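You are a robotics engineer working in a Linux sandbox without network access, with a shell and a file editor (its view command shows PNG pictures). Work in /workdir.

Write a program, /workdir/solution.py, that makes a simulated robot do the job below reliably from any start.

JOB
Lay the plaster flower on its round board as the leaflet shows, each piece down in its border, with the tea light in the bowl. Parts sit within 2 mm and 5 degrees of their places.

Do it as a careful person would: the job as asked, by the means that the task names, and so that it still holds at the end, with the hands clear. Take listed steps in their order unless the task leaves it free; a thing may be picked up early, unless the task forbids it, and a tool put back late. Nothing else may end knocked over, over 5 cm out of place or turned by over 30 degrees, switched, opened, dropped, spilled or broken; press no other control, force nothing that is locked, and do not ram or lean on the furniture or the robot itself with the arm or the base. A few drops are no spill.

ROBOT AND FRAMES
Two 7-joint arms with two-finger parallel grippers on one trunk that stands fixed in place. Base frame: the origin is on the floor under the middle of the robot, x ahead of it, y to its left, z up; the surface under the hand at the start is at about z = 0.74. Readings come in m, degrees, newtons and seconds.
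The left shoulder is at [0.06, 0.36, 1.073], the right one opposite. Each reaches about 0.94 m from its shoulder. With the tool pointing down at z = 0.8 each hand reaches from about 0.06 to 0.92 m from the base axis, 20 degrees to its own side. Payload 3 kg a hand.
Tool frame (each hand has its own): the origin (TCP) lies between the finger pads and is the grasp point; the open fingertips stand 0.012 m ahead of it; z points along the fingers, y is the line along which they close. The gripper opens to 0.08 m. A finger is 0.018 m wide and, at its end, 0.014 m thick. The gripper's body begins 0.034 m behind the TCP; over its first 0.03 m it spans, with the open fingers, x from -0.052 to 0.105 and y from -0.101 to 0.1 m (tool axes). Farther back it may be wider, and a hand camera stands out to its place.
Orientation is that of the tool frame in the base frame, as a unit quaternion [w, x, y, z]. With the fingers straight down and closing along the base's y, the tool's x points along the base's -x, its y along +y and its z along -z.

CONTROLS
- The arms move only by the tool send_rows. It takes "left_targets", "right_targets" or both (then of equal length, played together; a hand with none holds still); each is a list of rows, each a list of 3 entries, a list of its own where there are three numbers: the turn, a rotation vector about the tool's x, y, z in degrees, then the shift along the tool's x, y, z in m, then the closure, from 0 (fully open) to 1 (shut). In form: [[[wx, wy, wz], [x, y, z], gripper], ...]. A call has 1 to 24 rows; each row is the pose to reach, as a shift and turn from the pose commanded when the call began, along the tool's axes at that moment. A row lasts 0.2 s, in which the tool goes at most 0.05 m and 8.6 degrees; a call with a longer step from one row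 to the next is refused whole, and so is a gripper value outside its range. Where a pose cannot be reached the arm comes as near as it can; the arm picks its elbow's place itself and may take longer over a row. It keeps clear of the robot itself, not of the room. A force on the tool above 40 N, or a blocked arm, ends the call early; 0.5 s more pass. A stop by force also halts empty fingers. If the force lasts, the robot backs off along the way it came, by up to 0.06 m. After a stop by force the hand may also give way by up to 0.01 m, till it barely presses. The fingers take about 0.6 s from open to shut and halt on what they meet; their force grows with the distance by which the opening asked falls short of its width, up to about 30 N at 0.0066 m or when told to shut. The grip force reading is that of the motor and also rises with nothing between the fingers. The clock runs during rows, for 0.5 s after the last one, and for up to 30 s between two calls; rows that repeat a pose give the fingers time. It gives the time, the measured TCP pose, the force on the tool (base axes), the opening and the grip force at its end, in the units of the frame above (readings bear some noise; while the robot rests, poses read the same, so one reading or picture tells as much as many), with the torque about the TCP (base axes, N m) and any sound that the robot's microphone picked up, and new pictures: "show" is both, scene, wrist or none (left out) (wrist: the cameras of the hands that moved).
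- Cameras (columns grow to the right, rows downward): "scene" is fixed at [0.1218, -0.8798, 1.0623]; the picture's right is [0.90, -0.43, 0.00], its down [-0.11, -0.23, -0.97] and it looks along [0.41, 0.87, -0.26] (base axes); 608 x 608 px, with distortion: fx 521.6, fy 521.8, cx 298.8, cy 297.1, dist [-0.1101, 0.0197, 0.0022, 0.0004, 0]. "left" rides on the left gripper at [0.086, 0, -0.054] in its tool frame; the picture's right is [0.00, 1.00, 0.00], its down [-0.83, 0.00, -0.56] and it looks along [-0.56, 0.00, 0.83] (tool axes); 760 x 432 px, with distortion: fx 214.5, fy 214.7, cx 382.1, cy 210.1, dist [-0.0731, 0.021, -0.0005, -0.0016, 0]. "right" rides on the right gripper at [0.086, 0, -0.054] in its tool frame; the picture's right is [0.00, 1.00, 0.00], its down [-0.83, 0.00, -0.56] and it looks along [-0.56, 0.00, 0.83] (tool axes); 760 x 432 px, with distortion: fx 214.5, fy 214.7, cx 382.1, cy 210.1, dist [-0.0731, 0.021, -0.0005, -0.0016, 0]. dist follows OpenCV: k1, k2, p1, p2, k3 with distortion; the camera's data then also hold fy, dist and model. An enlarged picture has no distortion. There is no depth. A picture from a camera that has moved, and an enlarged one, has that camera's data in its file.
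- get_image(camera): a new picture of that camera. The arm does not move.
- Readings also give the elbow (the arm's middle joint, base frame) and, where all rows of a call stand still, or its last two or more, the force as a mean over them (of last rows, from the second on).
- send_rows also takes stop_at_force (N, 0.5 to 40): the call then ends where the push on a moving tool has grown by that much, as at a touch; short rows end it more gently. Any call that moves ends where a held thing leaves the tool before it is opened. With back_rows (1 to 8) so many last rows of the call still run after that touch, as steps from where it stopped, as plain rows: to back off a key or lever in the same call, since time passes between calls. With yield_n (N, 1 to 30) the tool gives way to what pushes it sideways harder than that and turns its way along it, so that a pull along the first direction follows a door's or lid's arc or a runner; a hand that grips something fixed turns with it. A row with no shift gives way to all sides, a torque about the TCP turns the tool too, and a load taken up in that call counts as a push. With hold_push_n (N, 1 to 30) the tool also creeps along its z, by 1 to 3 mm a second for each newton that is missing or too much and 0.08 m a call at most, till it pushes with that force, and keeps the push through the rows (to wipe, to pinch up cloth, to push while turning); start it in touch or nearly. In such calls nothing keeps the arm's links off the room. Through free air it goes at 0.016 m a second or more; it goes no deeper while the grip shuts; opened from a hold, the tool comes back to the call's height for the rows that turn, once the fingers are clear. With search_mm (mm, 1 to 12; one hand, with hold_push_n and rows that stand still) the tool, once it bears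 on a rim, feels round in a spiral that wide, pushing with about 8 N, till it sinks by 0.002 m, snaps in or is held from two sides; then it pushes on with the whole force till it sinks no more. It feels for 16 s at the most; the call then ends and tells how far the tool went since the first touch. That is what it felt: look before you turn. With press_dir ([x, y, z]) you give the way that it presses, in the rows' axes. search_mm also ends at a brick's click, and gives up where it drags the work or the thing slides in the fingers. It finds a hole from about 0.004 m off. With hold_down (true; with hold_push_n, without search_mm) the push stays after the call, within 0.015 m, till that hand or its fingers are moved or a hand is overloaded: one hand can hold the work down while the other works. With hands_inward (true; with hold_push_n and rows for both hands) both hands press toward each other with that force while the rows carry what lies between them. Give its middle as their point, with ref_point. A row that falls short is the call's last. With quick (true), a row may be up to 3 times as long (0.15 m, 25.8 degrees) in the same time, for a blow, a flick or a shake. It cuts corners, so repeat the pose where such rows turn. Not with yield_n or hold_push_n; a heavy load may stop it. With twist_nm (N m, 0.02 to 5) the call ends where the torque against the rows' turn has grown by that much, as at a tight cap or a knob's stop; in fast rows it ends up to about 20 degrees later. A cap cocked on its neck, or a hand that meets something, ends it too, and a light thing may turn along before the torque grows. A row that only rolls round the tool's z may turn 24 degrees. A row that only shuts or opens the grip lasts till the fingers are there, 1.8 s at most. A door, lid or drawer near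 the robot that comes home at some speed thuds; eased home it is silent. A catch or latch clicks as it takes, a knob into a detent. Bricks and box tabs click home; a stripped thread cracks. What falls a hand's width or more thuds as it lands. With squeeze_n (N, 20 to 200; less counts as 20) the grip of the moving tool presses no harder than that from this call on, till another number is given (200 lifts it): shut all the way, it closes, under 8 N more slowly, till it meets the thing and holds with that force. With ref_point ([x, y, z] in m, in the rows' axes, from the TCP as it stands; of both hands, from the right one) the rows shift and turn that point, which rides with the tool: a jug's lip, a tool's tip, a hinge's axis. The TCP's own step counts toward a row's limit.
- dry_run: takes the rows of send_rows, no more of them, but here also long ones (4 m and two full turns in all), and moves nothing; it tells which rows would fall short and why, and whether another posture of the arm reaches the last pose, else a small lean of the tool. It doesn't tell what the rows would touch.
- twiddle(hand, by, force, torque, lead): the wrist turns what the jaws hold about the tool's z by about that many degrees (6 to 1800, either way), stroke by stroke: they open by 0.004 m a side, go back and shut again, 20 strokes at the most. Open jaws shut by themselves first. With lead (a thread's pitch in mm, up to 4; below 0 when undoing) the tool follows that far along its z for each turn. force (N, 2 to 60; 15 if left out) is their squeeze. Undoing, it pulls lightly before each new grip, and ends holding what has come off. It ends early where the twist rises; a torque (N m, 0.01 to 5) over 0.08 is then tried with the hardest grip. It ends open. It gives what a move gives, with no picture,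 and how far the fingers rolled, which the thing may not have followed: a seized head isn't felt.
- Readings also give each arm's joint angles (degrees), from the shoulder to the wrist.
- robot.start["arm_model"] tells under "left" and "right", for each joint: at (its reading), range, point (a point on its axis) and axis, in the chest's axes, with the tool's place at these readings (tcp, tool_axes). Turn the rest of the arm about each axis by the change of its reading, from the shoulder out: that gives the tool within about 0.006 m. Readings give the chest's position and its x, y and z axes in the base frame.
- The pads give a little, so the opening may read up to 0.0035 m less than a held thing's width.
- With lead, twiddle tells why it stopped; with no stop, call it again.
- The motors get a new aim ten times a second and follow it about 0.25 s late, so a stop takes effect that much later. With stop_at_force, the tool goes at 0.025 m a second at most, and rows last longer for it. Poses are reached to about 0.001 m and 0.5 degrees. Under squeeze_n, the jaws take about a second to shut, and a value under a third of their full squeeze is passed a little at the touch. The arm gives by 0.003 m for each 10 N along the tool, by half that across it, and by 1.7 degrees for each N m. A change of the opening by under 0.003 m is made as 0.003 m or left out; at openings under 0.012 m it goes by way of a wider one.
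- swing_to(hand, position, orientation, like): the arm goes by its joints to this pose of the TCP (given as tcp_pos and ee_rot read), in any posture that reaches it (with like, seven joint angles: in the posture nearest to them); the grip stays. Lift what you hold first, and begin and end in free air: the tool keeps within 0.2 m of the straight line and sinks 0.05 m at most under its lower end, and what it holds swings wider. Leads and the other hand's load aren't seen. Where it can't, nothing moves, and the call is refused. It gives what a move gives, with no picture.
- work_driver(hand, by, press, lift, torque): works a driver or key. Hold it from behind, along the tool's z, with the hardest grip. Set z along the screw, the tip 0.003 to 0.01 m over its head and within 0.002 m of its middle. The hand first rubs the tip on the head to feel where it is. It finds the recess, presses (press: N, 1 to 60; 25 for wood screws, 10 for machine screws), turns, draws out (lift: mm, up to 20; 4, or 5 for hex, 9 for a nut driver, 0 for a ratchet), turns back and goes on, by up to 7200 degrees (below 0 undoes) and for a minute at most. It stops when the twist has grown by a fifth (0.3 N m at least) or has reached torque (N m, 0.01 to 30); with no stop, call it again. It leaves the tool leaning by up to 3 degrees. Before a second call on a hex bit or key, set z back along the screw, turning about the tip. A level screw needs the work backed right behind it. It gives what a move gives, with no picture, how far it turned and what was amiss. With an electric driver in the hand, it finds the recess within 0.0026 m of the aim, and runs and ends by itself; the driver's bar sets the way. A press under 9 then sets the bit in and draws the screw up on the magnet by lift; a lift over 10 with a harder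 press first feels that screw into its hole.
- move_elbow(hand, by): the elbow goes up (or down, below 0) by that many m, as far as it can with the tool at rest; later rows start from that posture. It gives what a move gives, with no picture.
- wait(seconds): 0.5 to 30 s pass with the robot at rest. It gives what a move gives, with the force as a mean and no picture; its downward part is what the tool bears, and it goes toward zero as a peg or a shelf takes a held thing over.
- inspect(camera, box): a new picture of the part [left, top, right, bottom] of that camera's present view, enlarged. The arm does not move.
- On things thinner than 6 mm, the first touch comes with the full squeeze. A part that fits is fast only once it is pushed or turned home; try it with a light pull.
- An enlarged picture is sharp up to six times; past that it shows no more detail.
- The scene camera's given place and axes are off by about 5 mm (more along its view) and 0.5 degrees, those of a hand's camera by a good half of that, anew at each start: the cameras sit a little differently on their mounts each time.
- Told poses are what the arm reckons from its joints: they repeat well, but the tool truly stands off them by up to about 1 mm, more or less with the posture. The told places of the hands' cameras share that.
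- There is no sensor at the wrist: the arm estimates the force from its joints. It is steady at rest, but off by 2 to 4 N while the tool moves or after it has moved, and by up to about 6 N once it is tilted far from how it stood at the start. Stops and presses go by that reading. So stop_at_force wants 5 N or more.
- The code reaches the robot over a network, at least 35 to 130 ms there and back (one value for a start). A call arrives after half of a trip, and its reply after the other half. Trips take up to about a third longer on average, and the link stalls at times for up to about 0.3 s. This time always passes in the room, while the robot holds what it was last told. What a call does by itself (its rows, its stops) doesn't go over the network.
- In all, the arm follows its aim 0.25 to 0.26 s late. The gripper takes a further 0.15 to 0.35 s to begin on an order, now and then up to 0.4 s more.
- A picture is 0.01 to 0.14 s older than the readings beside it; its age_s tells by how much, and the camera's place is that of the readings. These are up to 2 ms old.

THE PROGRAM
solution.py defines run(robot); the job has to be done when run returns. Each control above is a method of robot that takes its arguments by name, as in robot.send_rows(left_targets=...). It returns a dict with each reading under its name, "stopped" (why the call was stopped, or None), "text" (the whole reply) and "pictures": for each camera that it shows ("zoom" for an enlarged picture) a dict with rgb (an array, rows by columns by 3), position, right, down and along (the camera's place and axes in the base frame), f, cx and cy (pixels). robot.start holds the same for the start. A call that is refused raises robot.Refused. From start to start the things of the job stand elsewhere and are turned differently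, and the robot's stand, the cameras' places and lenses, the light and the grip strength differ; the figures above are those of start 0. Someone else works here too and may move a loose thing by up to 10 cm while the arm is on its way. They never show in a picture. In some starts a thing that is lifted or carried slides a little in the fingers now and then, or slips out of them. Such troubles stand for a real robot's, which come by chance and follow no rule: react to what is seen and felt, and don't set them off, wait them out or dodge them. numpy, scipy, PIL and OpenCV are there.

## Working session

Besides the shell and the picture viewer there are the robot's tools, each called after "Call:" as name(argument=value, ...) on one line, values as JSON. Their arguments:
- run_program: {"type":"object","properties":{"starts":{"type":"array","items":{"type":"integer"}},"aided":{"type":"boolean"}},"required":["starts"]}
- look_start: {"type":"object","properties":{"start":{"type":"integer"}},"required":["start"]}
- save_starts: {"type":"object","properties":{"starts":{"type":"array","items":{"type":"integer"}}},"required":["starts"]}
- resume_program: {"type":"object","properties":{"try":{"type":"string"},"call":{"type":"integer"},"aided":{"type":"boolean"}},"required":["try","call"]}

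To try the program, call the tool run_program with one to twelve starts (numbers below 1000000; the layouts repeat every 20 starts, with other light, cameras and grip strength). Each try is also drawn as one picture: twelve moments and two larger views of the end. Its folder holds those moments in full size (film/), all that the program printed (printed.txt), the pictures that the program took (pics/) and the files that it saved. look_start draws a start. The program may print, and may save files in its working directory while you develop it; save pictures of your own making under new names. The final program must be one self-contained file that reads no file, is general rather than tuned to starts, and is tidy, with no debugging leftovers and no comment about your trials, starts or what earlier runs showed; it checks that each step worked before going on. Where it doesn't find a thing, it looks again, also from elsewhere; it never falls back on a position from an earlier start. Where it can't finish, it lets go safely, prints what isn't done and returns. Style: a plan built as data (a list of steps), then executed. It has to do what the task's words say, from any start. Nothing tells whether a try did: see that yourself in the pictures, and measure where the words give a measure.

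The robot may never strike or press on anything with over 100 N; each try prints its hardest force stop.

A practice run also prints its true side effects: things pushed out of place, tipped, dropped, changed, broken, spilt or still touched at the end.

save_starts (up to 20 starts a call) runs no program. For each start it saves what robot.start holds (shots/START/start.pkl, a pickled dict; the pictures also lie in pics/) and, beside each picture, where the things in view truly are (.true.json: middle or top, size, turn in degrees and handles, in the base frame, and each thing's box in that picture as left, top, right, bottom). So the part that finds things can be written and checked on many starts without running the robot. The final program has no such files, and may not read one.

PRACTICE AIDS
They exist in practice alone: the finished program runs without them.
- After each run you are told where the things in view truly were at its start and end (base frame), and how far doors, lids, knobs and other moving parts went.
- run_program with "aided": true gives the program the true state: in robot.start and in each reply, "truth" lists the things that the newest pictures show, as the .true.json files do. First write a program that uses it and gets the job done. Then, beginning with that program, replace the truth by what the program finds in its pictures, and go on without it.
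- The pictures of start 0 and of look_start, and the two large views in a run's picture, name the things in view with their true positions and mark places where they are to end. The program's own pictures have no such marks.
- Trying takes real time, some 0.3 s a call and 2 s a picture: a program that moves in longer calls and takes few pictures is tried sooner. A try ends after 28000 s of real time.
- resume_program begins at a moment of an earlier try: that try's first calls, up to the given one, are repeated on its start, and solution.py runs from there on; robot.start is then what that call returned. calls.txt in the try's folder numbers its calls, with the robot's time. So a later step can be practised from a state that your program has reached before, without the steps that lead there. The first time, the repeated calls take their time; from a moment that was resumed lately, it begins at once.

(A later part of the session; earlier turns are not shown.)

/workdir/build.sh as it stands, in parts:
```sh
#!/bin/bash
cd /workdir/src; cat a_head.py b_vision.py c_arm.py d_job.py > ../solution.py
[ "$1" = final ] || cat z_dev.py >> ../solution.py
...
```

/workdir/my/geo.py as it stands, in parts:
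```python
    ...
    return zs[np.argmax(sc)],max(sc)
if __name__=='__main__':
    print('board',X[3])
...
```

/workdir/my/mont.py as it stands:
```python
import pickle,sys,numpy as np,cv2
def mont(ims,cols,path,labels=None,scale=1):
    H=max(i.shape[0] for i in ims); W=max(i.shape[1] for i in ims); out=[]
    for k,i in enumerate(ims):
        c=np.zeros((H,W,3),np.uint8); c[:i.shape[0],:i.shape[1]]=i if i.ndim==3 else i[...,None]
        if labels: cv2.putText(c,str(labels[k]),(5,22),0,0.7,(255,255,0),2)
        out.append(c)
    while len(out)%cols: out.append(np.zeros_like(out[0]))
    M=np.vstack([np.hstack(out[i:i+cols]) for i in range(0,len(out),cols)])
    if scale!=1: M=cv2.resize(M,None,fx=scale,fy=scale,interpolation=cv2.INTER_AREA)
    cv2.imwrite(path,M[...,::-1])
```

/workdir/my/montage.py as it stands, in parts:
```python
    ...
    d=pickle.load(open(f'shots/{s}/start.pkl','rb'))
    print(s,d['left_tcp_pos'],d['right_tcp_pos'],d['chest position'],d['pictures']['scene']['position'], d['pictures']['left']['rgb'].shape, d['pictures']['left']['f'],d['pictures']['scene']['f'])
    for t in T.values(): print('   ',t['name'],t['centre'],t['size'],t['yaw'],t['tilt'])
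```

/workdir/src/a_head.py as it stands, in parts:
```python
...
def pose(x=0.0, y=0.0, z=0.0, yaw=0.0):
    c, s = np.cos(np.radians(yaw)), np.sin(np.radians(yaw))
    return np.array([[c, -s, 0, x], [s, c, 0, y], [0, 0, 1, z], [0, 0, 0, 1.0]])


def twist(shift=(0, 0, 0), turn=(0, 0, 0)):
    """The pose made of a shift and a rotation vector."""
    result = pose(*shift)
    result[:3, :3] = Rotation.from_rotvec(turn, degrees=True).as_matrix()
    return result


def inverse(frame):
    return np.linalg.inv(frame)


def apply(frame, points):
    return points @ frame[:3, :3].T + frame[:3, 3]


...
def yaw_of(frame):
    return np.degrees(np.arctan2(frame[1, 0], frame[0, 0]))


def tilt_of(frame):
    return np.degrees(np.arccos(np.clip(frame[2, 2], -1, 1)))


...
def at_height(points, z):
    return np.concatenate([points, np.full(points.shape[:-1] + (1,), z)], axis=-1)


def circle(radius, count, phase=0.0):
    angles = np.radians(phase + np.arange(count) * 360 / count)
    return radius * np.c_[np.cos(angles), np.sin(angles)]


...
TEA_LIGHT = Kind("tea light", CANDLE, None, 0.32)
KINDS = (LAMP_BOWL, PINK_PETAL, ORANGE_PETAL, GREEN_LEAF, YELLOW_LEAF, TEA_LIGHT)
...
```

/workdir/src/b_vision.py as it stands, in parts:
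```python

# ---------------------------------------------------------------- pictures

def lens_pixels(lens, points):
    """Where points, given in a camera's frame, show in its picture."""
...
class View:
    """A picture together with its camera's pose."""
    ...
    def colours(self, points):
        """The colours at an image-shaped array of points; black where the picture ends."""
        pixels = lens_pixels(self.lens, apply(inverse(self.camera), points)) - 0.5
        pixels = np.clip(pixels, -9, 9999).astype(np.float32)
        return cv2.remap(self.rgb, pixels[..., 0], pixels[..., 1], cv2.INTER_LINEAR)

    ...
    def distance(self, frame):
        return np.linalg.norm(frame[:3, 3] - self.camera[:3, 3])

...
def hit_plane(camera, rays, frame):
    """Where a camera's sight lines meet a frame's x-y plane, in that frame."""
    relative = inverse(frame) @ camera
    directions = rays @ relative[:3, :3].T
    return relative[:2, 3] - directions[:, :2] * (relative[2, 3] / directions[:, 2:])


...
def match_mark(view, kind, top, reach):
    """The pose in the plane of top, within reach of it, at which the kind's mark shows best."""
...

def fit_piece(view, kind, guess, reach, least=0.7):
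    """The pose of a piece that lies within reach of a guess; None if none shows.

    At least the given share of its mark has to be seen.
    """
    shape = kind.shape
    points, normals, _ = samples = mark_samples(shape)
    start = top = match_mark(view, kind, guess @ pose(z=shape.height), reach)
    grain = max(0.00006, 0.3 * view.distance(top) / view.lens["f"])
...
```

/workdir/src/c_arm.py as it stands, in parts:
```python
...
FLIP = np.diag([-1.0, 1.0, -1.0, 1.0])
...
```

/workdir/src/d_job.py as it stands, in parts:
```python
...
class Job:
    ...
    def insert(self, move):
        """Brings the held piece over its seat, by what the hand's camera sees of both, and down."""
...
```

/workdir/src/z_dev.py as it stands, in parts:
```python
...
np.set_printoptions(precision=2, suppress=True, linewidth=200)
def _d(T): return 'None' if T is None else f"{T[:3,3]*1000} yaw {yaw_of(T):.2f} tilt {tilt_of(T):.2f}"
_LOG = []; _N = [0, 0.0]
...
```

```bash
cd /workdir && cat > my/lg.py <<'E'
import pickle, numpy as np, cv2, sys
sys.path.insert(0,'/workdir/my')
for f in ('a_head','b_vision','c_arm','d_job'): exec(open(f'/workdir/src/{f}.py').read())
from mont import mont
np.set_printoptions(precision=2, suppress=True, linewidth=200)
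def desc(T): return 'None' if T is None else f"{T[:3,3]*1000} yaw {yaw_of(T):.2f} tilt {tilt_of(T):.2f}"
class Log:
    def __init__(s, run):
        s.log, s.start = pickle.load(open(f'/workdir/runs/{run}/log.pkl','rb'))
    def pic(s, n):
        for k,name,kw,e in s.log:
            if k==n and e.get('pictures'):
                p=dict(list(e['pictures'].values())[0]); p['rgb']=cv2.imdecode(p['jpg'],1)[...,::-1].copy(); return p
    def fits(s, what='fit_piece'):
        return [(k,kw,e['out']) for k,name,kw,e in s.log if name==what]
    def view(s,n):
        for k,name,kw,e in s.log:
            if k==n and name.startswith('fit_'): return View(s.pic(n),kw['camera'])
    def reply(s,n):
        for k,name,kw,e in s.log:
            if k==n and not name.startswith('fit_'): return name,kw,e
KN={k.name:k for k in KINDS}
def draw(view, kind, T, rgb=None, col=(0,255,0)):
    im = (view.rgb*255).astype(np.uint8).copy() if rgb is None else rgb
    pts = apply(T, at_height(kind.shape.mark, kind.shape.height))
    px = lens_pixels(view.lens, apply(inverse(view.camera), pts))-0.5
    for x,y in px: cv2.circle(im,(int(round(x)),int(round(y))),1,col,-1)
    return im
E
python3 - <<'E'
import sys; sys.path.insert(0,'/workdir/my')
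from lg import *
L=Log('004_start0')
ims=[];lab=[]
for k,kw,out in L.fits():
    if kw['kind']=='tea light' and k>50:
        print(k,desc(kw['guess']),desc(out),L.pic(k)['rgb'].shape)
        if len(ims)<6: ims.append(L.pic(k)['rgb']); lab.append(str(k))
mont(ims,3,'/workdir/my/m.png',lab,1)
E
```

```text
55 [ 580.  -289.5  740. ] yaw 0.00 tilt 0.00 [ 580.19 -289.45  739.53] yaw -0.00 tilt 0.25 (434, 760, 3)
313 [ 580.09 -289.53  740.  ] yaw -0.00 tilt 0.00 [ 579.9  -289.93  740.38] yaw -0.00 tilt 0.32 (434, 760, 3)
320 [539.9  -16.74 784.7 ] yaw 27.25 tilt 0.26 [540.22 -12.89 782.16] yaw 27.25 tilt 0.91 (434, 760, 3)
323 [541.32 -15.39 777.4 ] yaw 27.24 tilt 0.31 [541.41 -15.19 777.31] yaw 27.25 tilt 0.19 (434, 760, 3)
328 [541.91 -15.83 777.3 ] yaw 27.33 tilt 0.09 [541.63 -17.73 778.22] yaw 27.31 tilt 2.62 (434, 760, 3)
331 [540.96 -16.4  778.34] yaw 27.24 tilt 0.42 [541.12 -15.61 777.89] yaw 27.24 tilt 0.73 (434, 760, 3)
336 [541.04 -15.97 777.75] yaw 27.23 tilt 0.33 [541.   -15.79 777.44] yaw 27.23 tilt 0.89 (434, 760, 3)
341 [540.77 -16.05 777.61] yaw 27.80 tilt 0.15 [540.62 -17.68 778.47] yaw 27.80 tilt 1.45 (434, 760, 3)
344 [541.13 -15.74 778.14] yaw 27.34 tilt 0.31 None (434, 760, 3)
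352 [ 580.04 -289.71  740.  ] yaw -0.00 tilt 0.00 [ 579.08 -292.15  739.88] yaw -0.01 tilt 0.28 (434, 760, 3)
359 [540.36 -16.17 784.2 ] yaw 27.41 tilt 0.23 None (434, 760, 3)
367 [ 579.04 -292.22  740.  ] yaw -0.01 tilt 0.00 [ 578.6 -292.1  740.2] yaw -0.00 tilt 0.30 (434, 760, 3)
374 [541.2 -16.  786. ] yaw 27.25 tilt 0.34 None (434, 760, 3)
382 [ 578.68 -291.98  740.  ] yaw -0.00 tilt 0.00 [ 578.87 -291.47  740.26] yaw -0.01 tilt 0.39 (434, 760, 3)
389 [541.47 -15.63 784.  ] yaw 27.41 tilt 0.11 None (434, 760, 3)
397 [ 578.96 -291.32  740.  ] yaw -0.01 tilt 0.00 [ 579.18 -291.37  740.09] yaw -0.01 tilt 0.27 (434, 760, 3)
404 [540.7 -16.4 785.4] yaw 27.25 tilt 0.00 None (434, 760, 3)
412 [ 579.21 -291.32  740.  ] yaw -0.01 tilt 0.00 [ 579.5  -291.47  740.04] yaw -0.01 tilt 0.15 (434, 760, 3)
419 [541.23 -15.5  784.9 ] yaw 27.08 tilt 0.16 None (434, 760, 3)
427 [ 579.52 -291.44  740.  ] yaw -0.01 tilt 0.00 [ 579.43 -291.24  740.33] yaw -0.01 tilt 0.24 (434, 760, 3)
434 [541.17 -15.8  785.9 ] yaw 27.08 tilt 0.16 None (434, 760, 3)
442 [ 579.55 -291.05  740.  ] yaw -0.01 tilt 0.00 [ 577.67 -289.98  740.07] yaw -0.02 tilt 0.42 (434, 760, 3)
449 [542.3 -15.5 786.2] yaw 27.24 tilt 0.49 None (434, 760, 3)
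```

```bash
cd /workdir && sed -n 236,272p runs/004_start0/printed.txt | cut -c1-220; python3 - <<'E'
import sys; sys.path.insert(0,'/workdir/my')
from lg import *
L=Log('004_start0')
ims=[];lab=[]
for k,kw,out in L.fits():
    if k in (313,320,323,328,344,359):
        ims.append(draw(L.view(k),TEA_LIGHT,out if out is not None else kw['guess'])); lab.append(str(k))
mont(ims,2,'/workdir/my/m.png',lab,1)
E
```

```text
   #311 t=427.3 choose: right tea light cost 0.02 direct from [ 580.09 -289.53  740.  ] yaw -0.00 tilt 0.00 to [540.52 -15.92 764.  ] yaw 27.08 tilt 0.00 grip [ 0.   0.  23.5] yaw 60.00 tilt 0.00
   #313 t=430.9 look_for: tea light [ 579.9  -289.93  740.38] yaw -0.00 tilt 0.32
   #315 t=434.9 lower: left 0.30 mm force [-0.9, -1.0, 1.9] joints [-29.9, 37.0, 32.9, 127.2, -44.2, 27.7, -22.0]
   #316 t=436.3 open_to: 0.0 -> 36.0 force 30.5
   #319 t=441.8 see_board: [541.1  -16.56 751.8 ] yaw 117.22 tilt 0.11 n=27
   #320 t=441.8 look_for: tea light [540.22 -12.89 782.16] yaw 27.25 tilt 0.91
   #320 t=441.8 see_held: grip [-1.88 -2.86 26.1 ] [-0.18  0.98] yaw 60.00 off [ 1.11  2.84 18.16] yaw 0.16 tilt 0.91
   #322 t=443.8 see_board: [541.2  -16.36 751.72] yaw 117.21 tilt 0.11 n=26
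   #323 t=443.8 look_for: tea light [541.41 -15.19 777.31] yaw 27.25 tilt 0.19
   #323 t=443.8 see_held: grip [-1.96 -2.99 26.2 ] [-0.02  1.08] yaw 60.00 off [ 0.53  0.75 13.5 ] yaw 0.02 tilt 0.11
   #325 t=447.9 STOPPED stopped in row 8 (right hand): the force on the tool changed by as much as was asked; the commanded pose now lies on the row's line, as far along as the tool got
   #325 t=447.9 lower: left 7.18 mm force [0.2, 0.4, 0.3] joints [-6.6, 43.3, 42.2, 114.4, -46.3, 41.1, -22.0]
the tea light met its border; aiming anew
   #327 t=449.7 see_board: [541.16 -16.38 751.74] yaw 117.33 tilt 0.03 n=26
   #328 t=449.7 look_for: tea light [541.63 -17.73 778.22] yaw 27.31 tilt 2.62
   #328 t=449.7 see_held: grip [-1.29 -2.51 25.18] [ 0.32 -1.54] yaw 60.00 off [-0.6  -1.75 14.5 ] yaw 0.09 tilt 2.73
   #330 t=451.7 see_board: [541.17 -16.34 751.91] yaw 117.31 tilt 0.08 n=23
   #331 t=451.7 look_for: tea light [541.12 -15.61 777.89] yaw 27.24 tilt 0.73
   #331 t=451.7 see_held: grip [-1.96 -2.95 25.65] [-0.21 -1.34] yaw 60.01 off [-0.07  0.33 14.15] yaw -0.09 tilt 0.71
   #333 t=455.7 STOPPED stopped in row 8 (right hand): the force on the tool changed by as much as was asked; the commanded pose now lies on the row's line, as far along as the tool got
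   #333 t=455.7 lower: left 7.84 mm force [-0.5, -0.5, 0.8] joints [-7.8, 43.3, 42.6, 115.5, -45.9, 38.6, -22.7]
the tea light met its border; aiming anew
   #335 t=457.5 see_board: [541.11 -16.55 751.89] yaw 117.30 tilt 0.10 n=25
   #336 t=457.5 look_for: tea light [541.   -15.79 777.44] yaw 27.23 tilt 0.89
   #336 t=457.5 see_held: grip [-2.29 -3.44 25.9 ] [-0.4  -2.27] yaw 60.01 off [-0.26  0.21 13.53] yaw -0.09 tilt 0.96
   #338 t=461.6 STOPPED stopped in row 7 (right hand): the force on the tool changed by as much as was asked; the commanded pose now lies on the row's line, as far along as the tool got
   #338 t=461.6 lower: left 7.72 mm force [0.2, -0.3, 1.8] joints [-8.2, 43.1, 42.5, 116.1, -46.1, 37.0, -22.8]
the tea light met its border; aiming anew
   #340 t=463.3 see_board: [541.15 -16.21 751.98] yaw 117.36 tilt 0.13 n=25
   #341 t=463.3 look_for: tea light [540.62 -17.68 778.47] yaw 27.80 tilt 1.45
   #341 t=463.3 see_held: grip [-1.41 -2.7  24.97] [ 0.3  -3.55] yaw 59.98 off [-1.28 -1.17 14.58] yaw 0.49 tilt 1.44
   #343 t=465.3 see_board: [541.13 -16.18 751.96] yaw 117.31 tilt 0.13 n=25
   #344 t=465.3 look_for: tea light None
trying again: the tea light doesn't show between the fingers
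   #347 t=473.2 lower: left 0.43 mm force [-0.6, -0.8, 0.6] joints [-31.5, 36.6, 33.0, 129.0, -42.4, 23.6, -24.4]
   #348 t=474.8 open_to: 47.0 -> 46.8 force 0.0
   #350 t=476.8 choose: right tea light cost 0.02 direct from [ 580.04 -289.71  740.  ] yaw -0.00 tilt 0.00 to [541.29 -15.68 764.  ] yaw 27.32 tilt 0.00 grip [ 0.   0.  23.5] yaw 60.00 tilt 0.00
```

View /workdir/my/m.png

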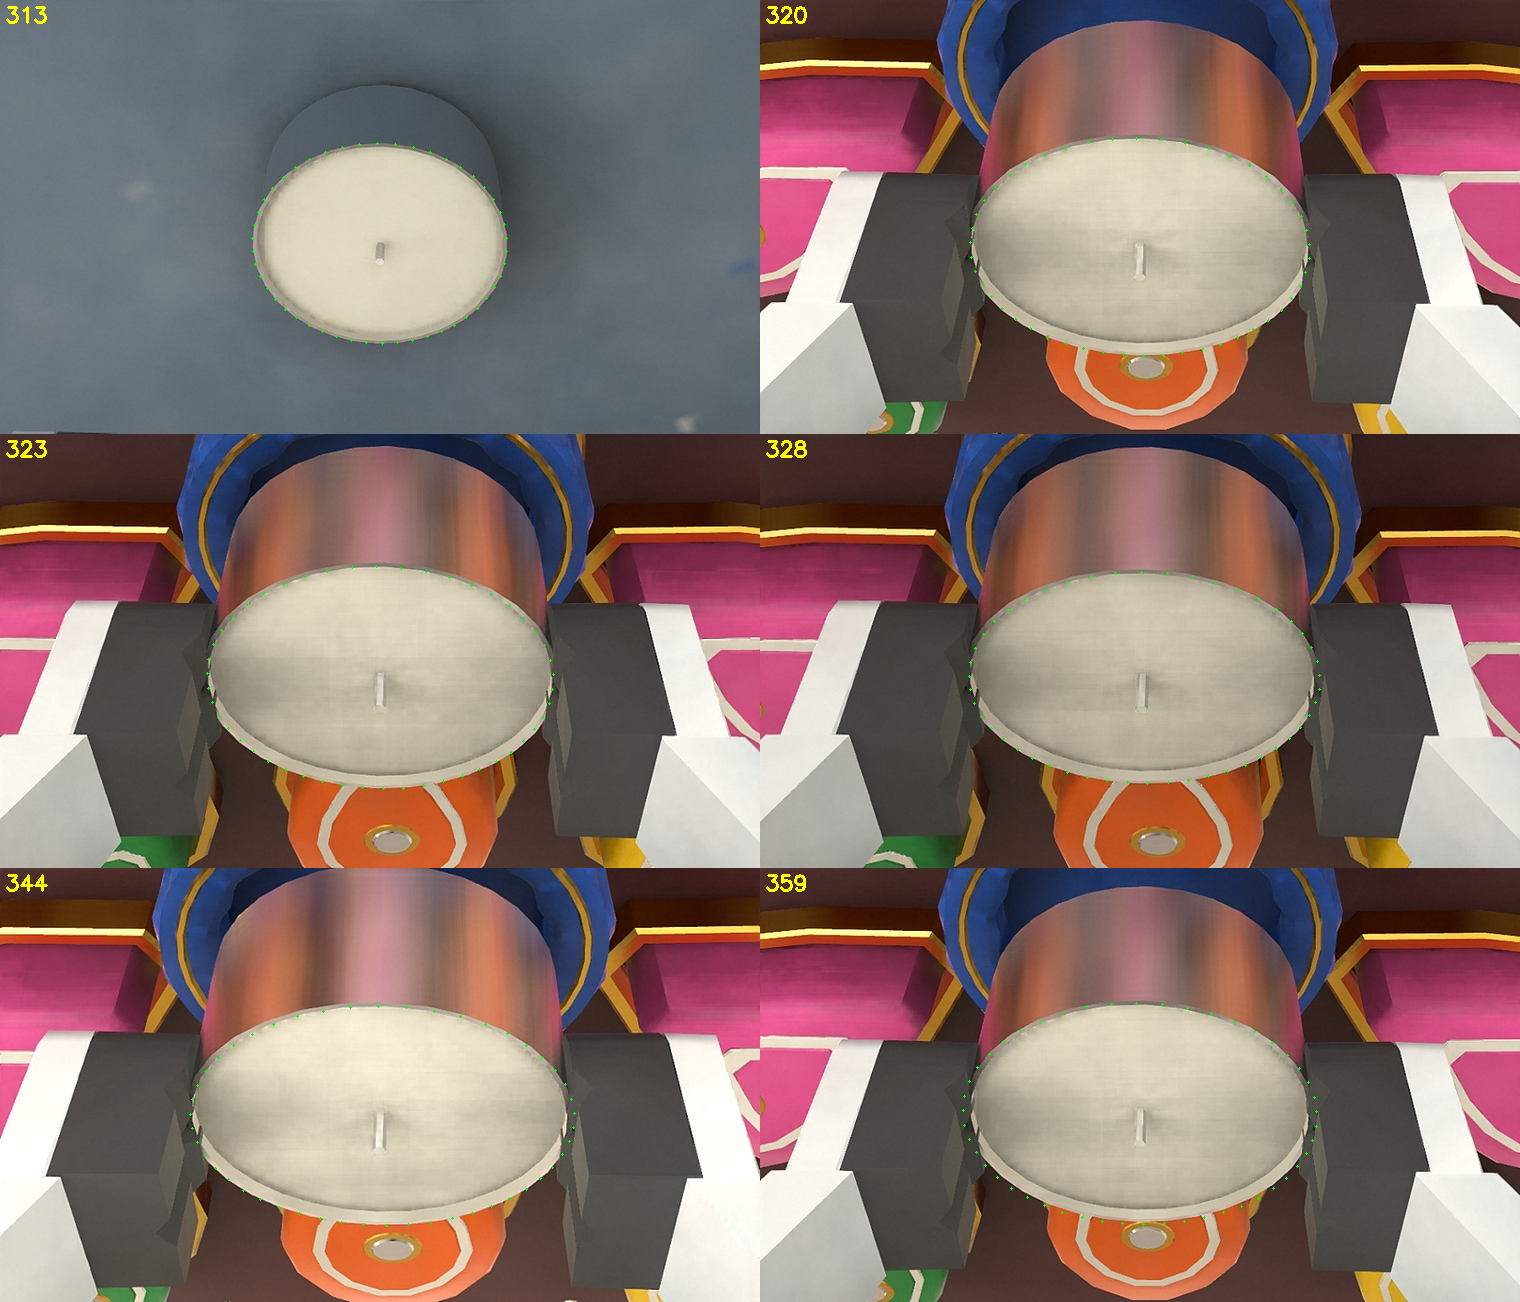

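```bash
cd /workdir && python3 - <<'E'
import sys; sys.path.insert(0,'/workdir/my')
from lg import *
L=Log('004_start0')
ims=[];lab=[]
F={k:(kw,out) for k,kw,out in L.fits()}
for k in (55,313,367,320,359,374,419):
    kw,out=F[k]; v=L.view(k)
    T=out if k in(55,313,367) else kw['guess']
    ang=np.radians(np.arange(0,360,0.25)); r=np.arange(0.0165,0.0205,0.00002)
    cam=v.camera[:3,3]-T[:3,3]; a0=np.arctan2(cam[1],cam[0])
    top=pose(*T[:3,3])@pose(z=0.0174,yaw=np.degrees(a0))
    P=np.stack([r[:,None]*np.cos(ang),r[:,None]*np.sin(ang),0*r[:,None]*ang],-1)
    im=(v.colours(apply(top,P))*255).astype(np.uint8)
    for rr in (0.018,0.019): im[int((rr-0.0165)/0.00002),::12]=(0,255,0)
    ims.append(im); lab.append(k)
mont(ims,1,'/workdir/my/m.png',lab,1)
E
```

```text
(no output)
```

View /workdir/my/m.png

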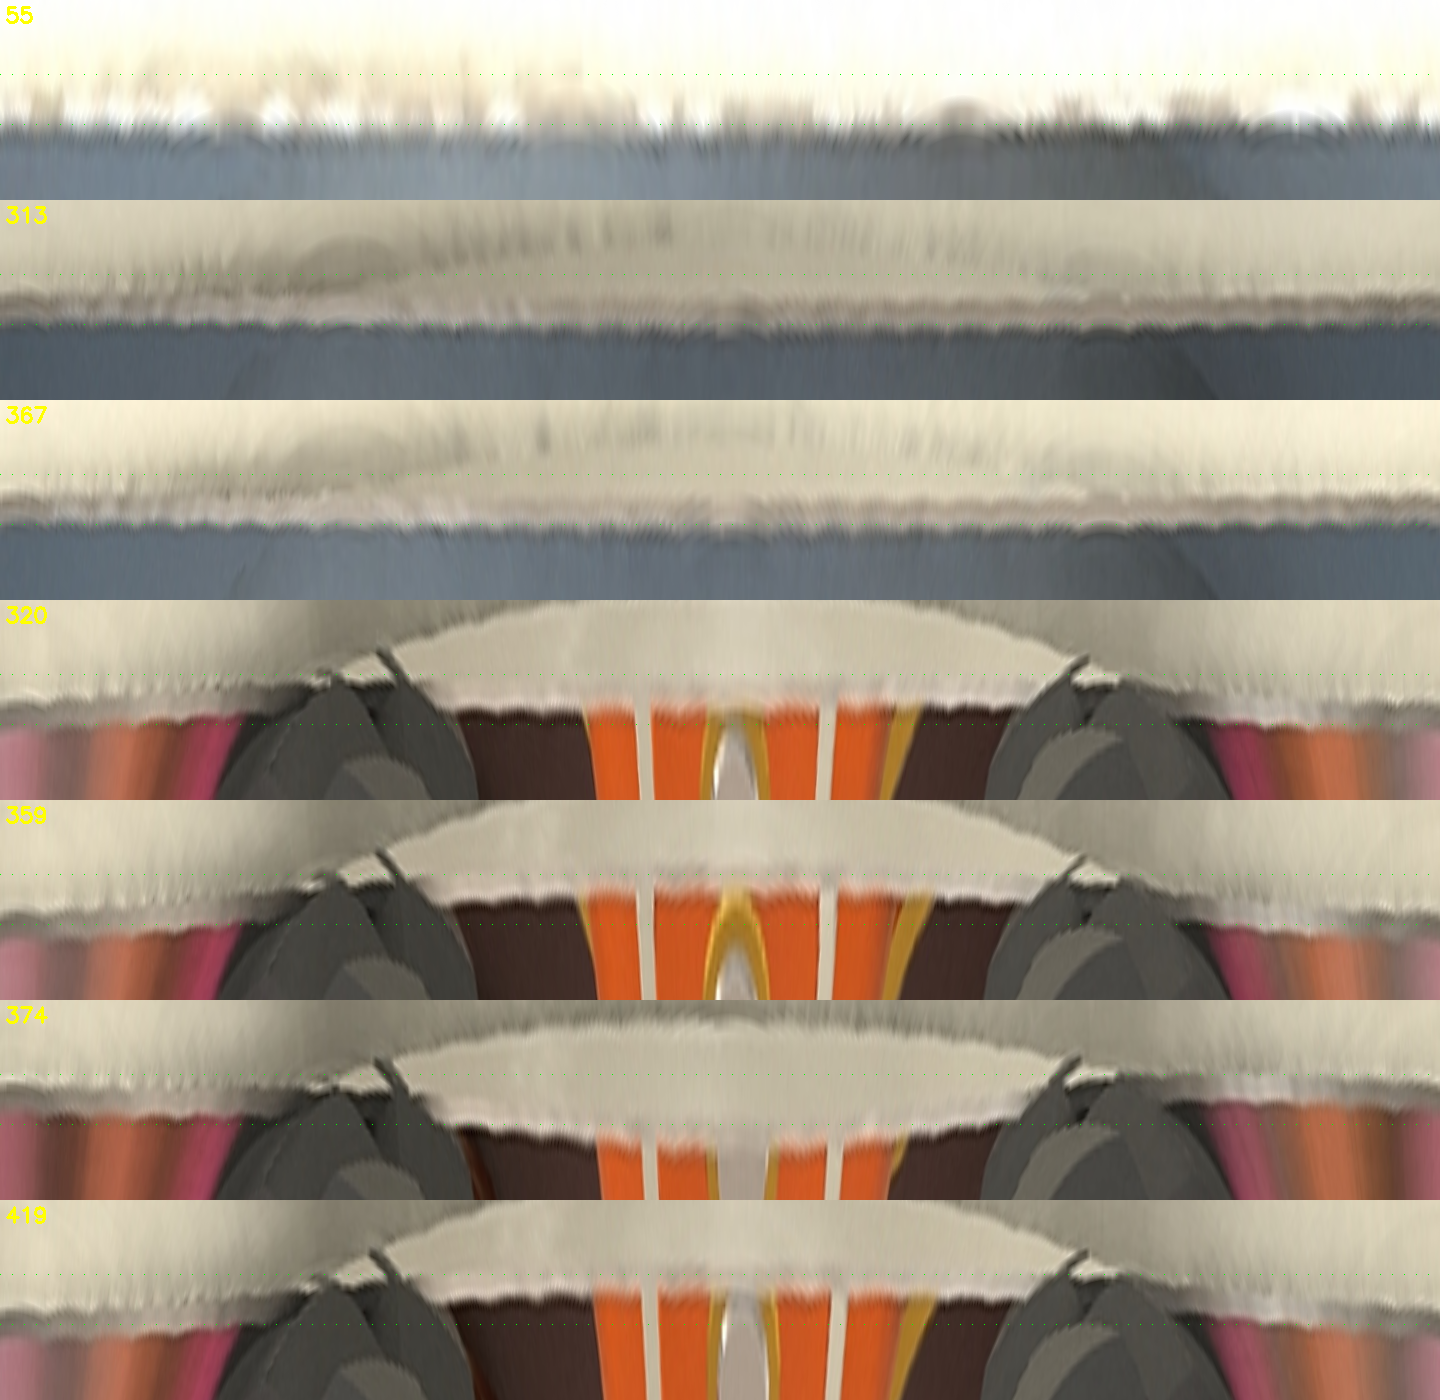

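```bash
cd /workdir && cat > my/t3.py <<'E'
import sys; sys.path.insert(0,'/workdir/my')
from lg import *
def trace_rim(view, top, samples, reach):
    step = 0.00005
    points, normals, _ = samples
    count = round((reach + 0.003) / step)
    across = np.arange(-count, count + 1) * step
    rgb = view.colours(apply(top, at_height(points[:, None] + across[:, None] * normals[:, None], 0)))
    blur = max(0.00012, 0.6 * view.distance(top) / view.lens["f"])
    slope = gaussian_filter1d(rgb, blur / step, axis=1, order=1) * blur / step
    edge = np.sqrt((np.minimum(slope, 0) ** 2).mean(2))
    sat = edge / (edge + 0.02)
    score = sat + W * np.roll(sat, round(0.00055 / step), axis=1)
    peak = (edge >= np.roll(edge, 1, 1)) & (edge >= np.roll(edge, -1, 1)) & (abs(across) <= reach)
    best = (score * peak).argmax(1)
    rows = np.arange(len(points))
    window = np.arange(-round(1.5 * blur / step), round(1.5 * blur / step) + 1)
    cells = np.clip(best[:, None] + window, 0, 2 * count)
    steep = edge[rows[:, None], cells]
    weight = np.maximum(steep - 0.6 * edge[rows, best][:, None], 1e-9)
    return (weight * across[cells]).sum(1) / weight.sum(1), edge[rows, best] > 0.012
def fit(view, guess, reach, hand=None, least=0.7):
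    kind=TEA_LIGHT; shape = kind.shape
    start = top = match_mark(view, kind, guess @ pose(z=shape.height), reach)
    points = circle(0.019,96); normals=points/0.019
    if hand is not None:
        keep = abs(apply(inverse(hand)@top, at_height(points,0))[:,0])>GAP
        points,normals=points[keep],normals[keep]
    samples=(points,normals,None)
    grain = max(0.00006, 0.3 * view.distance(top) / view.lens["f"])
    x = np.zeros(6)
    def moved(x): return start @ twist(x[:3] / 1000, x[3:])
    for search in (0.003, 0.002, 0.001, 0.0007):
        offsets, distinct = trace_rim(view, top, samples, search)
        rays = view.rays(apply(top, at_height(points + offsets[:, None] * normals, 0)))
        def gaps(x): return ((hit_plane(view.camera, rays, moved(x)) - points) * normals).sum(1)
        def misfit(x): return np.r_[gaps(x)[distinct] / grain, x / [20, 20, 10, 10, 10, 0.1]]
        x = least_squares(misfit, x, loss="cauchy", f_scale=search / 0.0005).x
        top = moved(x)
    return top @ pose(z=-shape.height), (distinct & (abs(gaps(x)) < 0.0002 + 2 * grain)).mean(), np.median(abs(gaps(x)))*1000
if __name__=='__main__':
  L=Log('004_start0')
  mount=None
  for W,GAP in ((0.5,0.008),(0.5,0.011),(0,0.011)):
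    print(W,GAP)
    for k,kw,out in L.fits():
        if kw['kind']!='tea light' or k<50: continue
        v=L.view(k); e=L.reply(k-1)[2]
        if 'right_tcp_pos' not in e: e=L.reply(k-2)[2]
        if 'right_tcp_pos' not in e: 
            T,s,m=fit(v,kw['guess'],kw['reach']); print(k,'far',desc(T),s,m); continue
        w,x,y,z=e['right_ee_rot']; tool=pose(*e['right_tcp_pos']); tool[:3,:3]=Rotation.from_quat([x,y,z,w]).as_matrix(); hand=tool@FLIP
        held=e['right_opening']<0.04
        T,s,m=fit(v,kw['guess'],kw['reach'],hand if held else None)
        if held:
            R=inverse(hand)@T; print(k,'held',R[:3,3]*1000,np.degrees(R[:2,2]),round(s,2),round(m,3))
        else: print(k,'     table',desc(T),round(s,2),round(m,3))
E
python3 my/t3.py
```

```text
0.5 0.008
55 far [ 580.14 -289.56  739.83] yaw -0.00 tilt 0.19 0.9895833333333334 0.027534145950364047
313      table [ 579.89 -289.89  740.43] yaw -0.00 tilt 0.04 0.99 0.016
320 held [  1.34  -0.09 -24.53] [-0.52 -0.01] 0.84 0.018
323 held [  1.38  -0.1  -24.53] [-0.56 -0.03] 0.84 0.021
328 held [  0.88  -0.07 -24.51] [ 1.55 -0.24] 0.85 0.023
331 held [  0.85  -0.05 -24.49] [ 1.54 -0.23] 0.87 0.028
336 held [  0.59  -0.05 -24.51] [ 2.66 -0.26] 0.91 0.023
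341 held [  0.45  -0.06 -24.52] [ 3.34 -0.28] 0.88 0.024
344 held [  0.48  -0.08 -24.57] [ 3.3  -0.27] 0.9 0.02
352      table [ 579.05 -292.18  739.98] yaw -0.00 tilt 0.05 0.99 0.026
359 held [  0.98  -0.06 -24.5 ] [-0.43 -0.12] 0.84 0.029
367      table [ 578.57 -292.09  740.26] yaw -0.01 tilt 0.06 1.0 0.024
374 held [  1.58  -0.06 -24.24] [-0.54 -0.14] 0.9 0.027
382      table [ 578.87 -291.43  740.29] yaw -0.00 tilt 0.05 1.0 0.022
389 held [  1.24  -0.07 -24.3 ] [-0.69 -0.06] 0.89 0.024
397      table [ 579.16 -291.38  740.17] yaw -0.01 tilt 0.02 1.0 0.023
404 held [  1.21  -0.1  -23.72] [-0.24  0.  ] 0.9 0.021
412      table [ 579.48 -291.47  740.11] yaw -0.01 tilt 0.10 1.0 0.018
419 held [  1.26  -0.07 -24.67] [-0.34 -0.09] 0.84 0.025
427      table [ 579.43 -291.21  740.37] yaw -0.01 tilt 0.04 1.0 0.018
434 held [  1.53  -0.12 -24.09] [-0.71  0.37] 0.91 0.016
442      table [ 577.68 -289.95  740.09] yaw -0.01 tilt 0.12 1.0 0.018
449 held [  1.22  -0.03 -24.3 ] [-0.67 -0.29] 0.89 0.019
0.5 0.011
55 far [ 580.14 -289.56  739.83] yaw -0.00 tilt 0.19 0.9895833333333334 0.027534145950364047
313      table [ 579.89 -289.89  740.43] yaw -0.00 tilt 0.04 0.99 0.016
320 held [  1.3   -0.08 -24.5 ] [-0.5  -0.01] 0.84 0.019
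323 held [  1.29  -0.09 -24.47] [-0.51 -0.06] 0.84 0.021
328 held [  0.8   -0.06 -24.46] [ 1.59 -0.24] 0.86 0.021
331 held [  0.78  -0.05 -24.44] [ 1.58 -0.23] 0.84 0.027
336 held [  0.53  -0.04 -24.47] [ 2.69 -0.27] 0.89 0.023
341 held [  0.37  -0.05 -24.47] [ 3.37 -0.28] 0.91 0.022
344 held [  0.4   -0.07 -24.51] [ 3.34 -0.26] 0.88 0.024
352      table [ 579.05 -292.18  739.98] yaw -0.00 tilt 0.05 0.99 0.026
359 held [  0.9   -0.06 -24.45] [-0.39 -0.11] 0.83 0.03
367      table [ 578.57 -292.09  740.26] yaw -0.01 tilt 0.06 1.0 0.024
374 held [  1.55  -0.06 -24.22] [-0.52 -0.13] 0.9 0.028
382      table [ 578.87 -291.43  740.29] yaw -0.00 tilt 0.05 1.0 0.022
389 held [  1.2   -0.06 -24.28] [-0.68 -0.07] 0.9 0.024
397      table [ 579.16 -291.38  740.17] yaw -0.01 tilt 0.02 1.0 0.023
404 held [  1.16  -0.1  -23.69] [-0.22 -0.01] 0.88 0.021
412      table [ 579.48 -291.47  740.11] yaw -0.01 tilt 0.10 1.0 0.018
419 held [  1.21  -0.06 -24.63] [-0.31 -0.09] 0.83 0.028
427      table [ 579.43 -291.21  740.37] yaw -0.01 tilt 0.04 1.0 0.018
434 held [  1.51  -0.12 -24.08] [-0.7   0.38] 0.91 0.016
442      table [ 577.68 -289.95  740.09] yaw -0.01 tilt 0.12 1.0 0.018
449 held [  1.15  -0.02 -24.26] [-0.64 -0.29] 0.9 0.022
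0 0.011
55 far [ 580.15 -289.55  739.81] yaw -0.00 tilt 0.19 0.9791666666666666 0.03007267540852952
313      table [ 579.87 -289.86  740.39] yaw -0.01 tilt 1.11 0.86 0.053
320 held [  1.68  -0.02 -24.68] [-0.07  0.63] 0.86 0.054
323 held [  1.98  -0.12 -24.82] [-0.11  0.02] 0.89 0.024
328 held [  0.8   -0.06 -24.45] [ 1.59 -0.24] 0.84 0.022
331 held [  1.45  -0.08 -24.79] [ 1.94 -0.23] 0.8 0.024
336 held [  0.97   0.04 -24.69] [2.94 0.48] 0.89 0.05
341 held [  0.37  -0.05 -24.47] [ 3.39 -0.27] 0.82 0.025
344 held [  0.41  -0.08 -24.52] [ 3.35 -0.26] 0.84 0.023
352      table [ 579.03 -292.19  740.  ] yaw -0.00 tilt 0.14 0.84 0.032
359 held [  1.5   -0.08 -24.75] [ 0.03 -0.11] 0.78 0.04
367      table [ 578.56 -292.11  740.29] yaw -0.01 tilt 0.13 0.88 0.026
374 held [  1.88  -0.14 -24.36] [-0.08 -0.71] 0.78 0.047
382      table [ 578.83 -291.39  740.27] yaw -0.01 tilt 1.11 0.9 0.049
389 held [  1.41  -0.15 -24.34] [-0.19 -0.6 ] 0.81 0.045
397      table [ 579.13 -291.32  740.11] yaw -0.01 tilt 1.13 0.86 0.061
404 held [  1.77  -0.12 -23.98] [0.21 0.03] 0.76 0.033
412      table [ 579.44 -291.49  740.14] yaw -0.01 tilt 1.00 0.92 0.052
419 held [  1.17  -0.01 -24.54] [0.36 0.35] 0.83 0.059
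427      table [ 579.42 -291.22  740.39] yaw -0.01 tilt 0.02 0.84 0.024
434 held [  2.11  -0.14 -24.37] [-0.26  0.5 ] 0.79 0.029
442      table [ 577.67 -289.96  740.1 ] yaw -0.01 tilt 0.15 0.84 0.027
449 held [  1.36  -0.08 -24.31] [-0.14 -0.76] 0.78 0.06
```

```bash
cd /workdir && python3 - <<'E'
import sys; sys.path.insert(0,'/workdir/my')
from lg import *
import t3; t3.W=0.5; t3.GAP=0.009
L=Log('004_start0')
ims=[];lab=[]
F={k:(kw,out) for k,kw,out in L.fits()}
def ring(v,T,r,h,im,col):
    px = lens_pixels(v.lens, apply(inverse(v.camera), apply(T,at_height(circle(r,90),h))))*2-0.5
    for x,y in px: cv2.circle(im,(int(round(x)),int(round(y))),1,col,-1)
for k in (320,313,59,75):
    kw,out=F[k]; v=L.view(k); im=cv2.resize((v.rgb*255).astype(np.uint8),None,fx=2,fy=2,interpolation=cv2.INTER_CUBIC)
    if k>300:
        e=L.reply(k-2)[2] if k==320 else L.reply(k-1)[2]
        w,x,y,z=e['right_ee_rot']; tool=pose(*e['right_tcp_pos']); tool[:3,:3]=Rotation.from_quat([x,y,z,w]).as_matrix(); hand=tool@FLIP
        T,s,m=t3.fit(v,kw['guess'],kw['reach'],hand if k==320 else None)
        ring(v,T,0.019,0.0174,im,(0,255,0)); ring(v,T,0.019,0.0,im,(0,255,255))
    else:
        T=out; ring(v,T,0.021,0.022,im,(0,255,0)); ring(v,T,0.021,0.012,im,(255,0,0)); ring(v,T,0.027,0.0,im,(0,255,255))
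    ims.append(im[:,260:1260]); lab.append(k)
mont(ims,2,'/workdir/my/m.png',lab,1)
E
```

```text
(no output)
```

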